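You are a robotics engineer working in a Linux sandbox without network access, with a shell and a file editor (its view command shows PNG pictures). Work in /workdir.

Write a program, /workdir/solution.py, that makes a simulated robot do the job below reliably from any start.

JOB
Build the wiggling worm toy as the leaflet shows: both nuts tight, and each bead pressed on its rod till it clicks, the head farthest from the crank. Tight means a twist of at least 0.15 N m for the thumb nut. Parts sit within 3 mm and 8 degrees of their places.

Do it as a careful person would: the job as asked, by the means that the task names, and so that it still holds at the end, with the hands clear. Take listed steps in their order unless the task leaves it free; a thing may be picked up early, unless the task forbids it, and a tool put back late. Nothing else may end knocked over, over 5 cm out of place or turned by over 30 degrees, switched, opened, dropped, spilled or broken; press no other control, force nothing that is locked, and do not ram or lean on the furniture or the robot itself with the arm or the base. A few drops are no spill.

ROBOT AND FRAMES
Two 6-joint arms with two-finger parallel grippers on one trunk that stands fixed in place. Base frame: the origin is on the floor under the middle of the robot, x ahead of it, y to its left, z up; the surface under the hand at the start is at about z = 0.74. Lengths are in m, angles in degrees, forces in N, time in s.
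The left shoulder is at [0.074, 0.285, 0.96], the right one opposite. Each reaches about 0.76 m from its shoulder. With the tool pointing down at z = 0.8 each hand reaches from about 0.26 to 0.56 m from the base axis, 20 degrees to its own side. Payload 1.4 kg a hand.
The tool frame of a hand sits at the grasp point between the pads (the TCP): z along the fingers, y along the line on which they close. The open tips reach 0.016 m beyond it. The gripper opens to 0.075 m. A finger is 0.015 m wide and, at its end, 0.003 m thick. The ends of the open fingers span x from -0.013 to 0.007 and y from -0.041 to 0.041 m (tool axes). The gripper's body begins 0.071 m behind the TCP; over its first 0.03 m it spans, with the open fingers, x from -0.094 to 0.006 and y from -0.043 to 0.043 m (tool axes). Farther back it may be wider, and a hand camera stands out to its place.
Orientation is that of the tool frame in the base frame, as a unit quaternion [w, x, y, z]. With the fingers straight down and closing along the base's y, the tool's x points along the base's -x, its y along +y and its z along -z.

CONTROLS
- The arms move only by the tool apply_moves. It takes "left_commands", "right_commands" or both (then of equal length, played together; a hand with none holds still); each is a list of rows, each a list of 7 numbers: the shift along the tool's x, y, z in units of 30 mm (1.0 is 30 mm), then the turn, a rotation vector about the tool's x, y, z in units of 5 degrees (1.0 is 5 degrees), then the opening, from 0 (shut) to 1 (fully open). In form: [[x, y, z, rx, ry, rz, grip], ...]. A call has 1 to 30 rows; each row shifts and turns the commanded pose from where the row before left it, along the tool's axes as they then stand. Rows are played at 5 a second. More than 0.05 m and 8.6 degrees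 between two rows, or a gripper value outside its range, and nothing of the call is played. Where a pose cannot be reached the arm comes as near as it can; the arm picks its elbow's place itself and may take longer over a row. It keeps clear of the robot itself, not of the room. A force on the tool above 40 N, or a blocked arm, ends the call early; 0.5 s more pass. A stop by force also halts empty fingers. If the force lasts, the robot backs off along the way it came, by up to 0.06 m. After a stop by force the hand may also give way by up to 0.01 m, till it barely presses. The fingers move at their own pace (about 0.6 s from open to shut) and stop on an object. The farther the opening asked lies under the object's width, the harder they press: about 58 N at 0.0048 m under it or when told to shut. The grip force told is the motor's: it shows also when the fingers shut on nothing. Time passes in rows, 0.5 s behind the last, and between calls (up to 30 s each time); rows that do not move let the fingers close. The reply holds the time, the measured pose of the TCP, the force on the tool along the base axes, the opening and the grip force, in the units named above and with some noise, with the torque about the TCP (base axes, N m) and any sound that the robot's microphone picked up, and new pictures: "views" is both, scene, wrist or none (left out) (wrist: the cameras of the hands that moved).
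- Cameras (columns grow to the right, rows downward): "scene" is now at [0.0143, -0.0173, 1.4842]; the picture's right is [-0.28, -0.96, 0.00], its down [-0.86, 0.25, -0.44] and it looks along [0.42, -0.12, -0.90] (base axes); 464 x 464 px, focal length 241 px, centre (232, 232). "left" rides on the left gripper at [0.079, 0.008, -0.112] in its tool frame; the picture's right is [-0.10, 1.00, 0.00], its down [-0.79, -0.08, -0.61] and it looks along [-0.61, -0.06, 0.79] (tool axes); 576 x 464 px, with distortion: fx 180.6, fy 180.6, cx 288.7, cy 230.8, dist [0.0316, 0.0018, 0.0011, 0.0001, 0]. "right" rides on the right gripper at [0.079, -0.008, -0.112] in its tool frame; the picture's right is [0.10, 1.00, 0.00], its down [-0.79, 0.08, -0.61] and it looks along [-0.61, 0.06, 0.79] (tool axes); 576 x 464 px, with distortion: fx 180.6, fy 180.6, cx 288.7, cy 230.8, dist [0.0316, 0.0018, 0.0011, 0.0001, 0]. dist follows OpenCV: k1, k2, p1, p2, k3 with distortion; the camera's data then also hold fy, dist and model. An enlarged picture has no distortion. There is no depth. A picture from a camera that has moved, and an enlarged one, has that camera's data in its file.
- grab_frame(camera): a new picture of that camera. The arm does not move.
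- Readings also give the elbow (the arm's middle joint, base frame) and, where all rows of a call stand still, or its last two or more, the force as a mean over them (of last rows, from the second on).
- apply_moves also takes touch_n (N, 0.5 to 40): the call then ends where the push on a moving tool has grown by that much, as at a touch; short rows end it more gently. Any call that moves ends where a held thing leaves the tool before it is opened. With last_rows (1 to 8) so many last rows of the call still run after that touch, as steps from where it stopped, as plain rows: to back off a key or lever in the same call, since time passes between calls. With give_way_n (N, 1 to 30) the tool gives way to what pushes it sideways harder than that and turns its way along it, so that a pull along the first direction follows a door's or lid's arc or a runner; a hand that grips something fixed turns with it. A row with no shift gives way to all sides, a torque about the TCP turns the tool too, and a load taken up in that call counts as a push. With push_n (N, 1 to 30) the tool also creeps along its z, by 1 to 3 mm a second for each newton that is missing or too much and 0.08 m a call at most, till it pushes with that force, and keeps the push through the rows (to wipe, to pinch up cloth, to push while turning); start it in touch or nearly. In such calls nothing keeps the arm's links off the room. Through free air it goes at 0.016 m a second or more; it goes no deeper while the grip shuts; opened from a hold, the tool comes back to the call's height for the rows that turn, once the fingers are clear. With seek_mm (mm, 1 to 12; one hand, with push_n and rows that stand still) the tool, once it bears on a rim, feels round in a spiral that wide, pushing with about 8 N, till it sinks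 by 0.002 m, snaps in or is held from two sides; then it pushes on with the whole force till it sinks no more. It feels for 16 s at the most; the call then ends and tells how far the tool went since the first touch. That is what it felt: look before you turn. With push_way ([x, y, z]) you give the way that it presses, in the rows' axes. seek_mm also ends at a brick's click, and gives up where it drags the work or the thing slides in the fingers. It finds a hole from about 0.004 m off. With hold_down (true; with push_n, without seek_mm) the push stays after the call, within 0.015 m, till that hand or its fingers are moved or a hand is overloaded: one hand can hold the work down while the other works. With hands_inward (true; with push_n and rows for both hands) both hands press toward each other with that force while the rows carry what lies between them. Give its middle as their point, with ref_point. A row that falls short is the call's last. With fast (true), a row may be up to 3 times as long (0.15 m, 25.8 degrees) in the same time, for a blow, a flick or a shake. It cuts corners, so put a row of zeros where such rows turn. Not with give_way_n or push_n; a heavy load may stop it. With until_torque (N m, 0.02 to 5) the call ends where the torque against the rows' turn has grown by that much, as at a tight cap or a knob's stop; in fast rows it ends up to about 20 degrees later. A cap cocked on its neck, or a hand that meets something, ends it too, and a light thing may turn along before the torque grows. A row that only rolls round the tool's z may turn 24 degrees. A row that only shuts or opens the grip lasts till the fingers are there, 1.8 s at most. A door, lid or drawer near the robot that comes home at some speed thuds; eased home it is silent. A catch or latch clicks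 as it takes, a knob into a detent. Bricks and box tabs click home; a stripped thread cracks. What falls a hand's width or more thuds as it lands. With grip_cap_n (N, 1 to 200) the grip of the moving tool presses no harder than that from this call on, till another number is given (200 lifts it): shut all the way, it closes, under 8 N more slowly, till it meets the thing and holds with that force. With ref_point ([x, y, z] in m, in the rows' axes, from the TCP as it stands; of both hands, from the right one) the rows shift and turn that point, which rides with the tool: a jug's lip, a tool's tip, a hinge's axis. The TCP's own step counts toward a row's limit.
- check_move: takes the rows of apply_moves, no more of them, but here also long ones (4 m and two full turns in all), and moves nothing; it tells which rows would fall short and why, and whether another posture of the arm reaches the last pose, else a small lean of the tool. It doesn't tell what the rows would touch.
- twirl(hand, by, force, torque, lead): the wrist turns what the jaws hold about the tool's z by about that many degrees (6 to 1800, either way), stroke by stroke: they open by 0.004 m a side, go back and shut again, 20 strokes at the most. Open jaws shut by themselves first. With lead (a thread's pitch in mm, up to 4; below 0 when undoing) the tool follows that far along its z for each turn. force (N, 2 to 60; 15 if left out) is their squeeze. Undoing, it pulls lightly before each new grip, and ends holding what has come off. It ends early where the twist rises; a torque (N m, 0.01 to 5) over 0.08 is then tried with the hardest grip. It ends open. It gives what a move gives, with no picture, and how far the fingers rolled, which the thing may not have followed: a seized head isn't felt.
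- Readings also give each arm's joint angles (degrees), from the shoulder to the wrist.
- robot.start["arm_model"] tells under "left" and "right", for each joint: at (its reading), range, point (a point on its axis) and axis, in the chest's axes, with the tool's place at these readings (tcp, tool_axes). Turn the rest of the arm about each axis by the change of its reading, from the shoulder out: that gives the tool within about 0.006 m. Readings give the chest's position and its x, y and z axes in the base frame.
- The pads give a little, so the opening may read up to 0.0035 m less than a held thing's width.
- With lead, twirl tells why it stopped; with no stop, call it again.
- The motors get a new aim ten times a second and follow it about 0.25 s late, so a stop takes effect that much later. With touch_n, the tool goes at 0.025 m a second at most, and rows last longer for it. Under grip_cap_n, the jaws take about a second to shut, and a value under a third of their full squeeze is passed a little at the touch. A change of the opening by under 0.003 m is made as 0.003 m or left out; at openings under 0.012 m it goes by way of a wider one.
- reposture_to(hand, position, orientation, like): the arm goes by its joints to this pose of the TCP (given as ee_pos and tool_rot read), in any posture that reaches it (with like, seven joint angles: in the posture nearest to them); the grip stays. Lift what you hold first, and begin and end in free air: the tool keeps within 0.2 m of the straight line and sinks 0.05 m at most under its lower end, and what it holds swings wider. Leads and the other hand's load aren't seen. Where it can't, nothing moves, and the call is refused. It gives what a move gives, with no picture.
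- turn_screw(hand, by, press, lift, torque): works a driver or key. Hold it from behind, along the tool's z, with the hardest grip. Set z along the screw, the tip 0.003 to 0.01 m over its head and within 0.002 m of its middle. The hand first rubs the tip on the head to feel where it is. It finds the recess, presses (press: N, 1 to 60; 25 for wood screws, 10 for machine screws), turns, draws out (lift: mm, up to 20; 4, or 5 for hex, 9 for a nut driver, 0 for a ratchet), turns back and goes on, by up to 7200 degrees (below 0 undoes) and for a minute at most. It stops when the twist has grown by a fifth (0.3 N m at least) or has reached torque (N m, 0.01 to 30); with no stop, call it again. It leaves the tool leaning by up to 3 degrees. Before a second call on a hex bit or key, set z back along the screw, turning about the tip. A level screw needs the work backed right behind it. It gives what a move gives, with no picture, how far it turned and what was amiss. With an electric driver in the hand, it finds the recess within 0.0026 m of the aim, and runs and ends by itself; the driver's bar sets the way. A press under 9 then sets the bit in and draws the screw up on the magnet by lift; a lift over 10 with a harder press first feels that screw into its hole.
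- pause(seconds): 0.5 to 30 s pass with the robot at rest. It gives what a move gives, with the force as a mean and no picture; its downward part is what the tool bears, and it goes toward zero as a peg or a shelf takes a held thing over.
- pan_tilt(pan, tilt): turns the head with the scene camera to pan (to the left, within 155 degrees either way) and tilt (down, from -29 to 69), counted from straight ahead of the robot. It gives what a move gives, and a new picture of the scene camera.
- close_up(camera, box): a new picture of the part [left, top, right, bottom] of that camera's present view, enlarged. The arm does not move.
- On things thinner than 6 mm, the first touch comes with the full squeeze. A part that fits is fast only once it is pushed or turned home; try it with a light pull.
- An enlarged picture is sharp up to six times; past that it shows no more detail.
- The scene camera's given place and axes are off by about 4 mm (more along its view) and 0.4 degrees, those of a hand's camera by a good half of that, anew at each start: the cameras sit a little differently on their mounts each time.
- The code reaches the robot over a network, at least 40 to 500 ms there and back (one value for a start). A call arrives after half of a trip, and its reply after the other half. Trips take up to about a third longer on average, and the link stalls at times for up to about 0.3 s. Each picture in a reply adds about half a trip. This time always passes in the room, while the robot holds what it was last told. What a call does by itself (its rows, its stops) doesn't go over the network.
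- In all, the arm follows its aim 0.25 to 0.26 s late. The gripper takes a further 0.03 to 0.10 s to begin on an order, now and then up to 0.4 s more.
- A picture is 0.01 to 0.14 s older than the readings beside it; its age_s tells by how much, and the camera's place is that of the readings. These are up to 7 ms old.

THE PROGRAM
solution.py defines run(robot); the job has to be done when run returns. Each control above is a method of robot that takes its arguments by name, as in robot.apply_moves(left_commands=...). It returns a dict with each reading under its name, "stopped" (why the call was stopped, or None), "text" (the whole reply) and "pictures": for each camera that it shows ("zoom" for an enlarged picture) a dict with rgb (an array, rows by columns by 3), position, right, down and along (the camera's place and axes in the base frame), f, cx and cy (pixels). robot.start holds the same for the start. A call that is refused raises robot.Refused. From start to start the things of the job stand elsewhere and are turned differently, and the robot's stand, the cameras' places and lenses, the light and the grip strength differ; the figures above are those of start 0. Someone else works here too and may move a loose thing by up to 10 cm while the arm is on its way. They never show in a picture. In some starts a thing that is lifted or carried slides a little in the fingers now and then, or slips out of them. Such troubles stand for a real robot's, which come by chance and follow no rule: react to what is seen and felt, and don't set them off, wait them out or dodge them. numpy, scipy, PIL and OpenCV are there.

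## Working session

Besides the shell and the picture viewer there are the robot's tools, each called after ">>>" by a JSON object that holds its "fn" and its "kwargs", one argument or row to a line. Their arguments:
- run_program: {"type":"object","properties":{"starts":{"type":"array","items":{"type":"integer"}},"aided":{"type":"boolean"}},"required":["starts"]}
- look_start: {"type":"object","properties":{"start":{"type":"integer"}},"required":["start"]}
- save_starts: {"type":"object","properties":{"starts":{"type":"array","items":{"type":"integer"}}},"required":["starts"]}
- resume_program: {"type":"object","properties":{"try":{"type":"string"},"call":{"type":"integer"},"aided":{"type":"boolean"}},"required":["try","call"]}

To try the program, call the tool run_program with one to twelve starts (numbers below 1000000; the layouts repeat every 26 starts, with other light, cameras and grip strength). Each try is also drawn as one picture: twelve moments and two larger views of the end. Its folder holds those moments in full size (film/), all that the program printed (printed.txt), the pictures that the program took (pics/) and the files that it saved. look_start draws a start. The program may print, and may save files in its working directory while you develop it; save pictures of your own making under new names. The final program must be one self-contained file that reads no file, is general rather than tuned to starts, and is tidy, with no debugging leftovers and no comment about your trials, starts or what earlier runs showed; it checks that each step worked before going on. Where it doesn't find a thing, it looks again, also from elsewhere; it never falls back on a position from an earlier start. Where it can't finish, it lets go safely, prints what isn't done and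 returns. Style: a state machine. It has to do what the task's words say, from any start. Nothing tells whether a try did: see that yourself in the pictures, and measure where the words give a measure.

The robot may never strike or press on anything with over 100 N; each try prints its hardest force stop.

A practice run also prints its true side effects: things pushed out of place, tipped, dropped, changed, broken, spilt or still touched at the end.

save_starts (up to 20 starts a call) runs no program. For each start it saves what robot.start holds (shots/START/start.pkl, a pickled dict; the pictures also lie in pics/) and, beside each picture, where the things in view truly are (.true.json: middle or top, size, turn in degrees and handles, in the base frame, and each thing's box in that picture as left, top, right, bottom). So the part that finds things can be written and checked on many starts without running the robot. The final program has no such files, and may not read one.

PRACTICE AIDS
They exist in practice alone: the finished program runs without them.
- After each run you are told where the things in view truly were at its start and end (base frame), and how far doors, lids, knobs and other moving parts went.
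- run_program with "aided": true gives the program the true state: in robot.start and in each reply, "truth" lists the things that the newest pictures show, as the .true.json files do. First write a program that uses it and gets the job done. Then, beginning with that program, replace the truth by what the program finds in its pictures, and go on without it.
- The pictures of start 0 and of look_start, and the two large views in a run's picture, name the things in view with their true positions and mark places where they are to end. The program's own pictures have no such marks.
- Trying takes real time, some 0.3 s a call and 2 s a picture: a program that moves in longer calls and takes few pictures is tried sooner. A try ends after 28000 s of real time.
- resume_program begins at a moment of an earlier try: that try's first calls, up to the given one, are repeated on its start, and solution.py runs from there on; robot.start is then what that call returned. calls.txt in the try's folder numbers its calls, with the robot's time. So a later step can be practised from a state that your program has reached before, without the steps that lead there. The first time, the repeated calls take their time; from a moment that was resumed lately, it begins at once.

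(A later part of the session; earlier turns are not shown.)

```bash
cd /workdir; ls; ls runs | tail -20; wc -l src/*.py
```

```text
exp
pics
runs
shots
solution.py
src
src_025
src_027
src_028
src_029
src_034
src_old
start0
tools
v
032_start18
032_start35
032_start96
033_start18
033_start35
033_start9
033_start96
034_start107
034_start109
034_start111
034_start113
034_start114
034_start115
034_start122
034_start123
034_start124
034_start126
034_start127
034_start128
035_start127
   420 src/arm.py
    69 src/bead.py
   136 src/dev.py
   379 src/find.py
   155 src/fit.py
     7 src/head.py
   701 src/job.py
   164 src/kin.py
   179 src/kit.py
   213 src/plan.py
   190 src/view.py
  2613 total
```

```bash
cd /workdir; cat exp/e35.py; tail -120 runs/035_start127/log.txt | cut -c1-220
```

```text
def _inspect(self):
    bench = self.bench
    for rounds in range(2):
        self.park(*self.arms)
        views = [self.head.zoom(bench.toy @ mm(0, y, 90), 0.24) for y in (-70, 70)]
        bench.track_toy(views)
        bench.track_cams(views)
        f = bench.fit(views, "frame", bench.toy, FINE, mm(2, 2, 0), (0, 0, 1))
        log("  X frame", (bench.toy.inv() @ f.pose).p * 1e3, heading(bench.toy.inv() @ f.pose), f.share)
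        beads = sorted((p for p in bench.parts if p.kind in BEADS), key=lambda p: p.place)
        for p in beads:
            bench.sway(views, p)
        if rounds == 0:
            for self.part in beads:
                self.straighten()
    return State.DONE


Job.inspect = _inspect
[1334 1858]    look right [-0.17  2.    0.65] [ 0.28 -0.07  0.03] [2124.      1.      0.05 1195.    928.  ]
[1334 1858]    toy bar [-0.01 -0.17] 0.003 0.599 205
[1335 1858]    sway 5 [ 3.83 -0.11] 0.876 85  rod [ 1.4 -0. ] t3 bead [ 3.4 -0. ] t3
[1337 1863]    held 26.7 5.9 [-1.31 -0.28  1.45]
[1339 1863]    look right [-0.09  0.99  0.33] [ 0.12 -0.06  0.07] [2323.      1.      0.04 1312.   1010.  ]
[1339 1863]    toy bar [-0.01  0.09] 0.058 0.599 190
[1340 1863]    sway 5 [2.97 1.4 ] 0.935 29  rod [ 1.4 -0. ] t3 bead [ 2.4 -0. ] t3
[1343 1866]    look right [-0.    0.34  0.18] [ 0.07 -0.02  0.03] [2358.      1.      0.05 1328.   1030.  ]
[1343 1866]    toy bar [-0.01 -0.  ] -0.013 0.602 194
[1344 1866]    sway 5 [ 2.22 -0.35] 0.931 27  rod [ 0.4 -1. ] t2 bead [ 2.4 -1. ] t2
[1347 1869]    look right [ 0.7  -1.15  0.26] [ 0.07 -0.05 -0.23] [2337.      1.      0.05 1316.   1021.  ]
[1347 1869]    toy bar [-0.02 -0.09] -0.001 0.599 193
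[1348 1869]    sway 5 [1.12 0.17] 0.967 29  rod [ 0.4 -1. ] t2 bead [ 1.4 -2. ] t2
[1351 1872]    look right [ 0.28 -0.31  0.09] [ 0.07 -0.02 -0.09] [2369.      1.      0.05 1336.   1033.  ]
[1351 1872]    toy bar [-0.03 -0.05] 0.006 0.587 189
[1352 1872]    sway 5 [0.61 1.08] 0.725 29  rod [-0.6 -1. ] t1 bead [ 0.4 -2. ] t2
[1355 1874]    look right [ 0.4  -0.35  0.15] [ 0.06 -0.05 -0.07] [2329.      1.      0.05 1330.    999.  ]
[1355 1874]    toy bar [-0.02 -0.06] -0.015 0.566 184
[1356 1874]    sway 5 [-0.11  1.11] 0.6 24  rod [-0.6 -1. ] t2 bead [-0.6 -3. ] t2
[1358 1879]    opened
[1360 1879]    look right [0.12 0.19 0.22] [ 0.1  -0.03 -0.03] [2277.      1.      0.05 1304.    973.  ]
[1360 1879]    toy bar [0.02 0.03] 0.003 0.598 208
[1361 1879]    sway 5 [-1.5  -3.46] 0.96 48  rod [-0.6 -2. ] t4 bead [-1.6 -4. ] t4
[1363 1884]    held 26.6 6.4 [-3.66 -1.48 -0.62]
[1365 1884]    look right [-0.11  0.69  0.61] [ 0.08 -0.06  0.03] [2347.      1.      0.05 1340.   1006.  ]
[1365 1884]    toy bar [-0.01 -0.25] -0.001 0.601 205
[1366 1884]    sway 5 [-5.31 -2.56] 0.941 32  rod [-1.6 -1. ] t6 bead [-5.6 -3. ] t6
[1369 1887]    look right [ 0.01 -0.02  0.57] [ 0.07 -0.03 -0.08] [2336.      1.      0.05 1328.   1008.  ]
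[1369 1887]    toy bar [0.01 0.08] -0.005 0.609 201
[1370 1887]    sway 5 [-4.03 -2.05] 0.909 30  rod [-1.6 -1. ] t4 bead [-4.6 -2. ] t5
[1373 1890]    look right [ 0.32 -0.67  0.41] [ 0.07 -0.02 -0.16] [2337.      1.      0.05 1296.   1041.  ]
[1373 1890]    toy bar [0.02 0.24] -0.001 0.608 191
[1374 1890]    sway 5 [-1.99 -0.23] 0.938 30  rod [-0.6 -0. ] t2 bead [-1.6 -0. ] t3
[1377 1893]    look right [-0.   -0.23  0.35] [ 0.06 -0.   -0.08] [2346.      1.      0.04 1303.   1041.  ]
[1377 1893]    toy bar [0.01 0.21] 0.012 0.606 192
[1378 1893]    sway 5 [-0.94  0.69] 0.968 30  rod [ 0.4 -0. ] t2 bead [-0.6  1. ] t2
[1381 1896]    look right [ 0.23 -0.01  0.38] [ 0.08 -0.04 -0.1 ] [2388.      1.      0.05 1346.   1041.  ]
[1381 1896]    toy bar [ 0.01 -0.27] 0.001 0.577 183
[1382 1896]    sway 5 [-0.53  1.3 ] 0.938 30  rod [ 0.4 -0. ] t2 bead [-0.6  1. ] t2
[1383 1898]    opened
[1385 1898]    look right [ 0.33 -0.38  0.26] [ 0.05 -0.04 -0.12] [2336.      1.      0.04 1302.   1033.  ]
[1385 1898]    toy bar [-0.03  0.15] -0.01 0.575 180
[1386 1898]    sway 5 [-0.52  1.29] 0.977 43  rod [ 0.4 -0. ] t1 bead [-0.6  1. ] t1
[1387 1901]    stroke right (16, 70, 90)
[1390 1903]    look right [-0.3   2.24  0.47] [ 0.31 -0.03  0.11] [2074.      1.      0.05 1205.    869.  ]
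[1390 1903]    toy bar [ 0.07 -0.15] 0.014 0.623 248
[1391 1903]    sway 6 [2.48 0.41] 0.871 101  rod [ 1.3 -0. ] t2
[1393 1909]    held 27.4 6.7 [-0.73 -1.11  0.78]
[1395 1909]    look right [-0.06  1.18  0.7 ] [ 0.21 -0.06  0.07] [2380.      1.      0.05 1340.   1040.  ]
[1395 1909]    toy bar [-0.03 -0.01] 0.018 0.595 225
[1396 1909]    sway 6 [2.08 1.64] 0.815 44  rod [ 0.3 -0. ] t2
[1399 1912]    look right [-0.08  0.67  0.02] [0.1  0.   0.01] [2387.      1.      0.05 1354.   1033.  ]
[1399 1912]    toy bar [-0.02  0.01] 0.005 0.586 222
[1400 1912]    sway 6 [ 1.41 -0.26] 0.841 37  rod [ 0.3 -1. ] t1
[1403 1914]    look right [ 0.21 -0.01  0.48] [ 0.11 -0.05 -0.05] [2407.      1.      0.05 1371.   1036.  ]
[1403 1914]    toy bar [-0.01  0.02] -0.016 0.593 223
[1404 1914]    sway 6 [ 0.53 -0.62] 0.833 35  rod [ 0.3 -1. ] t1
[1407 1917]    look right [ 0.31 -0.65  0.08] [ 0.08 -0.02 -0.13] [2429.      1.      0.05 1366.   1063.  ]
[1407 1917]    toy bar [0.01 0.02] 0.02 0.564 212
[1408 1917]    sway 6 [ 0.04 -0.72] 0.902 37  rod [-0.7 -1. ] t1
[1411 1920]    look right [ 0.19 -0.27  0.18] [ 0.09 -0.03 -0.08] [2403.      1.      0.05 1368.   1035.  ]
[1411 1920]    toy bar [0.01 0.01] -0.001 0.564 212
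[1412 1920]    sway 6 [-0.18 -0.72] 0.881 37  rod [-0.7 -1. ] t1
[1414 1924]    opened
[1416 1924]    look right [ 0.13 -0.14  0.23] [ 0.06 -0.04 -0.05] [2359.      1.      0.05 1324.   1035.  ]
[1416 1924]    toy bar [ 0.01 -0.01] -0.012 0.586 228
[1417 1924]    sway 6 [2.63 0.33] 0.844 54  rod [ 1.3 -0. ] t2
[1419 1928]    held 27.7 1.9 [-3.44  0.37  0.06]
[1421 1928]    look right [ 0.25 -0.18  0.5 ] [ 0.13 -0.04 -0.12] [2380.      1.      0.05 1333.   1047.  ]
[1421 1928]    toy bar [-0.02 -0.02] -0.016 0.579 219
[1422 1928]    sway 6 [-0.63  0.65] 0.867 39  rod [-0.7 -0. ] t1
[1425 1930]    look right [0.02 0.47 0.28] [ 0.1  -0.03  0.01] [2402.      1.      0.05 1347.   1055.  ]
[1425 1930]    toy bar [-0.01 -0.02] 0.013 0.593 223
[1426 1930]    sway 6 [-0.57  0.62] 0.889 40  rod [-0.7 -0. ] t1
[1429 1933]    look right [-0.17  0.83  0.1 ] [0.1  0.   0.06] [2387.      1.      0.05 1335.   1052.  ]
[1429 1933]    toy bar [ 0.   -0.02] 0.006 0.587 220
[1430 1933]    sway 6 [-0.56  0.47] 0.933 42  rod [-0.7 -0. ] t1
[1433 1936]    look right [-0.04  0.64  0.2 ] [ 0.09 -0.03  0.03] [2375.      1.      0.05 1330.   1045.  ]
[1433 1936]    toy bar [0.02 0.03] -0.008 0.582 219
[1434 1936]    sway 6 [-0.72  0.4 ] 0.867 39  rod [-0.7 -0. ] t1
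[1437 1938]    look right [-0.07  0.56  0.49] [ 0.07 -0.06  0.04] [2376.      1.      0.05 1329.   1047.  ]
[1437 1938]    toy bar [ 0. -0.] 0.011 0.584 219
[1438 1938]    sway 6 [-0.66  0.4 ] 0.8 36  rod [-0.7 -0. ] t1
[1440 1942]    opened
[1442 1942]    look right [-0.11  0.73  0.32] [ 0.12 -0.01  0.01] [2376.      1.      0.05 1316.   1060.  ]
[1442 1942]    toy bar [-0.03 -0.02] -0.016 0.601 229
[1443 1942]    sway 6 [1.5  0.12] 0.846 55  rod [ 1.3 -1. ] t1
[1444 1945]    stroke right (16, 60, 80)
[1447 1948]    look right [-0.26  1.44  0.5 ] [ 0.27 -0.    0.  ] [2399.      1.      0.05 1423.    976.  ]
[1447 1948]    toy bar [-0.    0.03] 0.01 0.607 238
[1448 1948]    sway 7 [-0.48 -3.5 ] 0.94 109  rod [-0.8 -2. ] t3
[1452 1955]    held 28.0 1.9 [ 0.81  0.09 -2.73]
[1454 1955]    look right [0.21 0.13 0.64] [ 0.21 -0.07 -0.07] [1389.      1.      0.06  804.    585.  ]
[1454 1955]    toy bar [-0.    0.03] 0.009 0.584 229
[1455 1955]    sway 7 [ 1.31 -3.46] 1.0 51  rod [ 0.2 -2. ] t4
[1458 1958]    look right [ 0.28 -0.71  0.42] [ 0.08 -0.05 -0.15] [1348.      1.      0.05  759.    589.  ]
[1458 1958]    toy bar [-0.03  0.01] -0.019 0.618 244
[1459 1958]    sway 7 [ 1.44 -2.65] 0.962 50  rod [ 0.2 -1. ] t3
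[1462 1960]    look right [ 0.15 -0.35  0.32] [ 0.08 -0.04 -0.07] [1360.      1.      0.05  796.    564.  ]
[1462 1960]    toy bar [ 0.01 -0.  ] -0.003 0.629 248
[1463 1960]    sway 7 [1.09 0.18] 0.962 50  rod [ 0.2 -0. ] t1
[1466 1963]    look right [ 0.19 -0.09  0.1 ] [ 0.09 -0.02 -0.05] [1324.      1.      0.05  760.    564.  ]
[1466 1963]    toy bar [-0.   -0.02] 0.007 0.626 249
[1467 1963]    sway 7 [0.76 1.54] 0.981 51  rod [ 0.2 -0. ] t1
[1468 1966]    opened
[1470 1966]    look right [ 0.09 -0.02  0.32] [ 0.09 -0.02 -0.06] [1362.      1.      0.05  791.    571.  ]
[1470 1966]    toy bar [-0.01 -0.  ] -0.016 0.59 240
[1471 1966]    sway 7 [1.17 1.17] 0.986 71  rod [ 0.2 -0.1] t1
[1475 1974]    toy bar [-0.   -0.05] -0.071 0.624 260
[1475 1974]    cams -3.591 0.961 74 [1.06]
[1475 1974]   X frame [0.05 0.06 0.  ] 0.333 0.83
[1475 1974]    sway 0 [2.8  0.09] 0.861 62  rod [0.6 0.1] t2 bead [2.6 0.1] t2
[1475 1974]    sway 1 [ 3.89 -3.56] 0.96 97  rod [ 1.6 -2. ] t5
[1475 1974]    sway 2 [-0.09 -2.78] 0.861 124  rod [-0.4 -1. ] t3 bead [-0.4 -3. ] t3
[1475 1974]    sway 3 [ 1.83 -0.4 ] 0.823 107  rod [0.5 0. ] t1 bead [ 1.5 -1. ] t1
[1475 1974]    sway 4 [-2.8  -2.38] 0.962 125  rod [-0.5 -1. ] t4
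[1475 1974]    sway 5 [3.91 0.34] 0.882 127  rod [ 1.4 -0. ] t3 bead [ 3.4 -0. ] t3
[1475 1974]    sway 6 [ 2.2  -0.37] 0.917 66  rod [ 1.4 -1. ] t1
[1475 1974]    sway 7 [1.28 0.69] 0.87 60  rod [ 0.4 -0.1] t1
[1475 1974] END [] cpu 19.348
```

```bash
cd /workdir; sed -n 1,330p src/arm.py
```

```text
# ---------------------------------------------------------------- an arm
JAWS = 0.075
PAD = mm(0, 0, 9.5)  # middle of the fingertips' pads in the tool's axes
# A finger's edges and the balls that fill it, with y counted from its pad; then the balls of the rest of the hand.
FINGER_BACK = np.array([(6.5, 2.73, 15), (6.5, 7.39, -11), (6.5, 16.23, -32)]) / 1000
FINGER_FACE = np.array([(6.5, 0, 16), (-5, 0.07, 16), (-13, -0.18, 6.6), (-30, 0.87, -11.5)]) / 1000
FINGER_BALLS = np.array([(4.7, 1.3, 14.2, 1.9), (-3.5, 1.3, 14.2, 1.9), (4, 1.8, 7, 2.6), (-3, 1.8, 7, 2.6),
                         (-10, 1.8, 6, 2.6), (3, 2.7, -2, 3.5), (-7, 2.7, -2, 3.5), (-18, 2.7, -3, 3.5),
                         (2, 3.5, -12, 5), (-11, 3.5, -12, 5), (-26, 3.5, -13, 5), (0, 6, -25, 8), (-18, 6, -25, 8),
                         (-38, 5, -24, 8), (-3, 9, -43, 12), (-26, 9, -43, 12), (-52, 6, -37, 12), (-76, 4, -45, 13),
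                         (-8, 6, -63, 15), (-42, 6, -63, 15), (-76, 4, -63, 15)]) / 1000
HAND_BALLS = np.array([(x, y, -90, 27) for x in (-16, -44, -72) for y in (-21, 21)]
                      + [(x, y, -82, 12) for x in (-3, -85) for y in (-34, 34)]
                      + [(-44, 0, -125, 38), (-44, 0, -166, 42), (25, 0, -125, 16), (55, 0, -125, 16),
                         (86, -8, -121, 24), (86, 8, -121, 24)]) / 1000


def finger_outline(width):
    rows = [edge(a, b, n) for line, counts in ((FINGER_BACK, (12, 12)), (FINGER_FACE, (5, 6, 12)))
            for a, b, n in zip(line, line[1:], counts)] + [edge(mm(6.5, 0.5, 16), mm(6.5, 2.1, 16), 4)]
    rows = np.vstack(rows) + np.r_[width / 2 * EY, 0, 0, 0]
    return np.vstack([rows, rows * (1, -1, 1, 1, -1, 1)])


def hand_balls(width):
    finger = FINGER_BALLS + (0, width / 2, 0, 0)
    return np.vstack([finger, finger * (1, -1, 1, 1), HAND_BALLS])


def hanging(y):
    """Axes of a hand that closes along y and points down as steeply as it then can."""
    z = unit(y[2] * y - EZ)
    return np.c_[np.cross(y, z), y, z]


def backed(tool, height):
    """A hand's pose drawn upward along the faces of its pads."""
    way = EZ - tool.R[..., 2:, 1] * tool.R[..., 1]
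    return tool.shifted(height * way / (np.linalg.norm(way, axis=-1, keepdims=True) + 1e-9))


def eased(n):
    return 0.5 - 0.5 * np.cos(np.pi * np.arange(1, n + 1) / n)


class Slipped(Exception):
    """The held part has left the fingers."""


class Hindered(Exception):
    """A step can't go on as planned."""


class Arm:
    """An arm, moved by where its hand truly is. The motors' readings are off by joint offsets, by sag under
    the arm's weight and by play; a Kalman filter learns these from what the hand's camera sees of the mat."""
    LAG = vec(0.15, 0.27, 0.19, 0.16, 0.18, 0.2)  # degrees by which friction makes each joint trail its aim
    PLAY = vec(0.12, 0.1, 0.1, 0.15, 0.15, 0.2)
    PRIOR = np.r_[PLAY, [3.0] * 6, 0.2, 0.2, 1.0, 1.0, 0.008, 0.008, 0.002]
    STIFFNESS = vec(80, 80, 80, 10, 10, 10)
    MASSES = vec(1.47, 0.98, 0.47, 0.4, 0.6)

    def __init__(self, robot, side):
        self.robot, self.side = robot, side
        self.chain, self.camera = Chain(side), Camera(robot, side)
        self.errors, self.doubt = np.zeros(len(self.PRIOR)), np.diag(self.PRIOR ** 2)
        self.read(robot.start)
        self.aim, self.lag, self.strive, self.opening = self.chain.pose(self.q), np.zeros(6), np.zeros(6), JAWS
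        self.told_mount = self.mount = self.aim.inv() @ self.camera.first.told
        self.mat, self.fixes, self.fixed_at, self.fingers_seen = None, 0, self.q, 0.0
        self.held, self.in_hand, self.sounds = None, None, ""
        self.rest = Pose(tool_axes(-15 * self.chain.sign, 26), (0.30, -0.37 * self.chain.sign, 1.07))

    # ---- where the hand is
    def read(self, reply):
        w, x, y, z = reply[self.side + "_tool_rot"]
        self.q = self.chain.solve(Pose(Rotation.from_quat([x, y, z, w]).as_matrix(), reply[self.side + "_ee_pos"]))[0]
        self.force = vec(*reply.get(self.side + "_mean force", reply[self.side + "_wrist_force"]))
        self.moment = vec(*reply[self.side + "_moment"])
        self.width = reply[self.side + "_gripper_width"]
        self.reply = reply

    def error_terms(self, q):
        """How the filter's angle errors add to the joint angles in a posture."""
        points, axes, tool = self.chain.joints(q)
        middles = np.concatenate([(points[..., 1:5, :] + points[..., 2:, :]) / 2, tool @ [mm(-44, 0, -90)]], -2)
        moment = self.MASSES @ ((middles[..., None, :, :] - points[..., None, :]) * np.triu(np.ones((6, 6)))[:, 1:, None])
        torque = 9.81 * (axes[..., 1] * moment[..., 0] - axes[..., 0] * moment[..., 1])
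        each = np.broadcast_to(np.eye(6), torque.shape + (6,))
        return np.concatenate([each, each, (each * torque[..., None])[..., 1:5]], -1)

    def true_pose(self, q):
        return self.chain.pose(q + self.error_terms(q) @ self.errors[:-3]).shifted(self.errors[-3:])

    def angles(self, T):
        """The readings at which the hand truly has a pose."""
        q = true = self.chain.solve(T.shifted(-self.errors[-3:]))[0]
        for _ in range(2):
            q = true - self.error_terms(q) @ self.errors[:-3]
        return q

    def shift_base(self, shift):
        self.errors[6] += self.chain.sign * heading(shift)
        self.errors[-3:] = shift @ (self.chain.base + self.errors[-3:]) - self.chain.base

    @property
    def tool(self):
        return self.true_pose(self.q)

    @property
    def load(self):
        """Pose of the held part."""
        return self.tool @ self.in_hand

    @property
    def is_calibrated(self):
        return self.fixes >= 3 and self.fingers_seen > 0.45

    @property
    def has_lost_load(self):
        return bool(self.held) and self.width < 0.45 * THICKNESS[self.held.kind]

    @property
    def heard_snap(self):
        return "snap" in self.sounds or "click" in self.sounds

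    def picture(self, way, focal):
        view = self.camera.view(way, focal)
        self.q = self.chain.solve(view.told @ self.told_mount.inv())[0]
        view.pose = self.mount
        finger = np.vstack([FINGER_BACK, FINGER_FACE, mm(6.5, 0, -60), mm(6.5, 22, -60), mm(-70, 0, -40)])
        for piece in ((0, 1, 3, 4, 5), (1, 2, 5, 6, 7, 8, 9)):
            for s in (1, -1):
                view.block((finger[list(piece)] + self.width / 2 * EY) * (1, s, 1))
        view.pose = self.tool @ self.mount
        return view

    def zoom(self, point, size):
        """An enlarged picture that shows about size (m) round a point."""
        way = (self.tool @ self.mount).inv() @ point
        return self.picture(way, self.camera.first.h * max(way[2], 0.05) / size)

    def sensitivity(self):
        """How the camera's pose (shift, turn) changes with the filter's errors."""
        terms = self.error_terms(self.q)
        points, axes, tool = self.chain.joints(self.q + terms @ self.errors[:-3])
        return np.c_[np.radians(np.vstack([np.cross(axes, tool @ self.mount.p - points).T, axes.T])) @ terms, np.eye(6, 3)]

    def learn(self, pose, info):
        """Corrects the errors by a measured pose of the camera."""
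        noise, before = 1.5 * np.linalg.inv(info) + np.diag([0.00008 ** 2] * 3 + [0.0003 ** 2] * 3), self.errors
        for _ in range(3):
            H, guess = self.sensitivity(), self.tool @ self.mount
            gain = self.doubt @ H.T @ np.linalg.inv(H @ self.doubt @ H.T + noise)
            self.errors = before + gain @ (np.r_[pose.p - guess.p, rotvec(pose.R @ guess.R.T)] + H @ (self.errors - before))
        self.doubt, self.fixes = self.doubt - gain @ H @ self.doubt, self.fixes + 1

    def forget_play(self):
        """What is known of the joints' play fades as the arm moves."""
        fade = np.r_[[0.7 * np.exp(-norm(self.q - self.fixed_at) / 20)] * 6, np.ones(len(self.PRIOR) - 6)]
        self.errors, self.fixed_at = self.errors * fade, self.q
        self.doubt = self.doubt * np.outer(fade, fade) + np.diag((1 - fade ** 2) * self.PRIOR ** 2)

    def look(self):
        """A wide picture, with which the hand's pose is corrected if it shows enough of the mat."""
        view = self.picture(vec(0, -0.52, 1), 320)
        self.forget_play()
        H = self.sensitivity()[:3]
        spread = min(0.007 + np.sqrt(np.trace(H @ self.doubt @ H.T)), 0.02)
        found = fit_grid([view], self.mat, view.pose, spread, 8.0 if self.fixes < 3 else 3.0)
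        view.located = found is not None and view.pose.gap(found[0])[0] < 2.2 * spread
        before = self.tool  # DEV
        if view.located:
            self.learn(*found)
            log("   look", self.side, (self.tool.p - before.p) * 1e3, np.degrees(rotvec(self.tool.R @ before.R.T)), vec(*fit_grid.last))  # DEV
        else:  # DEV
            log("   look", self.side, "no grid", found and view.pose.gap(found[0]), vec(*fit_grid.last))  # DEV
        view.pose = self.tool @ self.mount
        return view

    def find_fingers(self):
        """Corrects the camera's place on the hand by where it sees the fingertips."""
        views = []
        for width in (0.022, 0.06):
            self.grip(width)
            views.append(self.picture(vec(0, 0.07, 1), 650))
            views[-1].pose, views[-1].width = self.told_mount, self.width

        def shape(x, view):
            rows = finger_outline(view.width) + np.r_[x, 0, 0, 0]
            return rows, np.ones(len(rows), bool)

        def dark(view):
            on = [(0.0065, s * (view.width / 2 + 0.006), z) for s in (-1, 1) for z in mm(-20, -25, -30)]
            return (view.val < 1.35 * np.median(view.sample(view.project(on), view.val)) + 0.03) & (view.sat < 0.33)

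        fit = max((Fit(views, shape, y * EY, [0.01] * 3, mm(4, 3, 2, 1, 0.5, 0.3), dark) for y in mm(-4, 0, 4)),
                  key=lambda f: f.share)
        log("fingers", self.side, fit.x * 1e3, fit.share)  # DEV
        if fit.share > max(self.fingers_seen, 0.45):
            self.mount, self.fingers_seen = self.told_mount.shifted(-fit.x), fit.share

    # ---- what the arm can do
    def strain(self, T):
        """How awkward poses are for the arm: 0 at best, infinite where they are out of reach."""
        q, spare = self.chain.solve(T.shifted(-self.errors[-3:]))
        q = q - self.errors[6:12]
        margin = np.minimum(q - self.chain.LOW, self.chain.HIGH - q).min(-1)
        cost = 4 / np.maximum(margin, 2) + ((q[..., 4] - 90) / 70) ** 2 + (q[..., 5] / 130) ** 2
        aloft = np.min((T @ HAND_BALLS[:, :3])[..., 2] - HAND_BALLS[:, 3], -1) > MAT_Z + 0.006
        return np.where((spare > 0.002) & (margin > 2) & aloft, cost + 0.003 / np.maximum(spare, 0.002), np.inf)

    def clearance(self, room, T, width, load=np.empty((0, 4))):
        """Least gaps between the room and the arm at poses, with balls that it carries (tool axes).
        The robot keeps well off its own trunk, by where it reads the hand to be."""
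        q, hand = self.angles(T), hand_balls(width)
        arm = np.concatenate([moved_balls(T, np.vstack([hand, load])), self.chain.forearm(self.chain.solve(T)[0])], 1)
        off_trunk = Room().clearance(moved_balls(self.chain.pose(q), hand), 0.03)
        return np.minimum(room.clearance(arm), np.maximum(off_trunk - 0.01, 0.35 * off_trunk))

    def effort(self, room, T, width, rise):
        """How awkward and how cramped it is to come down to poses from a rise above them."""
        cost, gap = (self.strain(T) + self.strain(backed(T, rise))) / 2, np.full(len(T.p), 0.02)
        for h in (0, 0.003, rise / 2, rise):
            live = np.isfinite(cost) & (gap > 0.002)
            if live.any():
                gap[live] = np.minimum(gap[live], self.clearance(room, backed(T[live], h), width) + 0.002 * (h == 0))
        return np.where(gap > 0.002, cost + 0.003 / np.maximum(gap, 0.002) - 0.15, np.inf)

    def bulk(self):
        """Balls that fill the arm as it stands."""
        points = self.chain.joints(self.q)[0]
        links = np.vstack([np.linspace(a, b, 8) for a, b in zip(points[1:4], points[2:5])])
        return np.vstack([moved_balls(self.tool, hand_balls(self.width)), np.c_[links, np.full(len(links), 0.045)],
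                          self.chain.forearm(self.q)])

    def gaps(self, room, T):
        """Least gaps to the room at poses, with the fingers as they are and with what they hold."""
        load = moved_balls(self.in_hand, self.held.balls()) if self.held else np.empty((0, 4))
        return self.clearance(room, T, self.width, load)

    # ---- moving
    def send(self, aims, **options):
        """Plays one row for each aim. Tells whether all were played."""
        for first in range(0, len(aims), 30):
            rows = []
            for aim in aims[first:first + 30]:
                step, self.aim = self.aim.inv() @ aim, aim
                rows.append([*map(float, step.p / 0.03), *map(float, np.degrees(rotvec(step.R)) / 5),
                             float(np.clip(self.opening / JAWS, 0, 1))])
            self.read(self.robot.apply_moves(**{self.side + "_commands": rows}, **options))
            self.sounds += str(self.reply.get("heard", ""))
            stopped = self.reply["stopped"] or "out of reach" in self.reply["text"]
            if stopped:
                self.aim, self.lag, self.strive = self.chain.pose(self.q), np.zeros(6), np.zeros(6)
            if self.has_lost_load:
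                raise Slipped("the part has slipped from the fingers")
            if stopped:
                return False
        return True

    def follow(self, postures, free=True, wait=1, strive=np.zeros(6), **options):
        """Goes through joint angles, each aimed at so that friction brings the joints to rest on them, and
        by strive beyond. In free air, where the arm comes to rest also tells where the motors' aim is."""
        aims, last, before = [], self.q, self.strive
        for k, q in enumerate(postures):
            self.lag, last = np.clip(self.lag + 1.5 * (q - last), -self.LAG, self.LAG), q
            self.strive = before + (strive - before) * min((k + 1) / min(len(postures), 4), 1)
            start, aim = aims[-1] if aims else self.aim, self.chain.pose(q + self.lag + self.strive)
            n = int(max(vec(*start.gap(aim)) / (0.048, 8.3))) + 1
            aims += [start.towards(aim, (i + 1) / n) for i in range(n)]
        played = self.send(aims + aims[-1:] * wait, **options)
        if played and free:
            seen = self.chain.pose(self.q + self.lag)
            self.aim = self.aim.towards(seen, min(0.45 + self.aim.gap(seen)[0] / 0.008, 1))
        return played

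    def move(self, T, speed=0.06, **options):
        """Goes straight to a pose."""
        start = self.tool
        n = int(max(vec(*start.gap(T)) / (0.2 * speed, 4))) + 1
        return self.follow(self.angles(stacked(start.towards(T, (k + 1) / n) for k in range(n))), **options)

    def settle(self, T, within=0.0009, points=(PAD,), tries=4):
        """Corrects the hand's pose till some points (tool axes) are close to where they belong.
        Tells how far off they stay."""
        before = np.inf
        for k in range(tries + 1):
            miss = np.linalg.norm((self.tool @ points - T @ points) * (1, 1, 0.5), axis=1).max()
            if miss < within or miss > max(0.003, 0.7 * before) or k == tries:
                return miss
            before = miss
            self.move(T)

    def push(self, poses, force, point=PAD, wait=2, **options):
        """Goes through poses, aiming beyond them by as much as the soft joints need to bear down with a
        force at a point (tool axes)."""
        postures = [self.angles(T) for T in poses]
        torque = self.chain.jacobian(postures[-1]).T @ np.r_[-force * EZ, np.cross(poses[-1].R @ point, -force * EZ)]
        return self.follow(postures, False, wait, np.degrees(torque / self.STIFFNESS), **options)

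    def raised(self, q, height, part=1.0):
        """A posture with the hand lifted part of the way to a height, and drawn in as far as that needs."""
        low = self.true_pose(q)
        high, inward = low.shifted(part * max(height - low.p[2], 0) * EZ), unit((self.chain.base - low.p) * (1, 1, 0))
        near = stacked(high.shifted(d * inward) for d in np.arange(0, 0.2, 0.005))
        reached = np.isfinite(self.strain(near))
        return self.angles(near[np.argmax(reached)] if reached.any() else low)

    def ways_to(self, T):
        """Chains of postures that lead to a pose, each with the margin that it should keep: first straight or
        raised ones, then those in which the joints take turns."""
        first, last, lower = self.q, self.angles(T), min(self.tool.p[2], T.p[2])
        parts, slants = (0.33, 0.67, 1), ((0, 0), (0.25, 0), (0, 0.25), (0.25, 0.25))
        for margin, height, (up, down) in itertools.product((0.009, 0.003), lower + np.arange(0, 0.3, 0.025), slants):
            yield margin, ([first] + [self.raised(first + up * t * (last - first), height, t) for t in parts]
                           + [self.raised(last + down * t * (first - last), height, t) for t in parts[::-1]] + [last])
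        for k, draw in enumerate(np.random.default_rng(0).uniform(0, 1, (300, 9))):
            middle = self.raised(first + draw[:6] * (last - first) + 30 * draw[6] * vec(0, 1, -1, 0, 0, 0), lower + 0.3 * draw[7])
            above = [self.raised(q, self.true_pose(q).p[2] + 0.06 * draw[8]) for q in (first, last)]
            yield 0.009 - 2e-5 * k, [first, above[0], middle, above[1], last]

    def route(self, room, T):
        """Joint angles along a clear way to a pose, or None."""
        ends = stacked([self.tool, T])
        at_ends = self.gaps(room, ends) - 0.0015
        for margin, stops in self.ways_to(T):
            dense = np.vstack([np.linspace(a, b, 2 + int(norm(b - a) / 10)) for a, b in zip(stops, stops[1:])])
```

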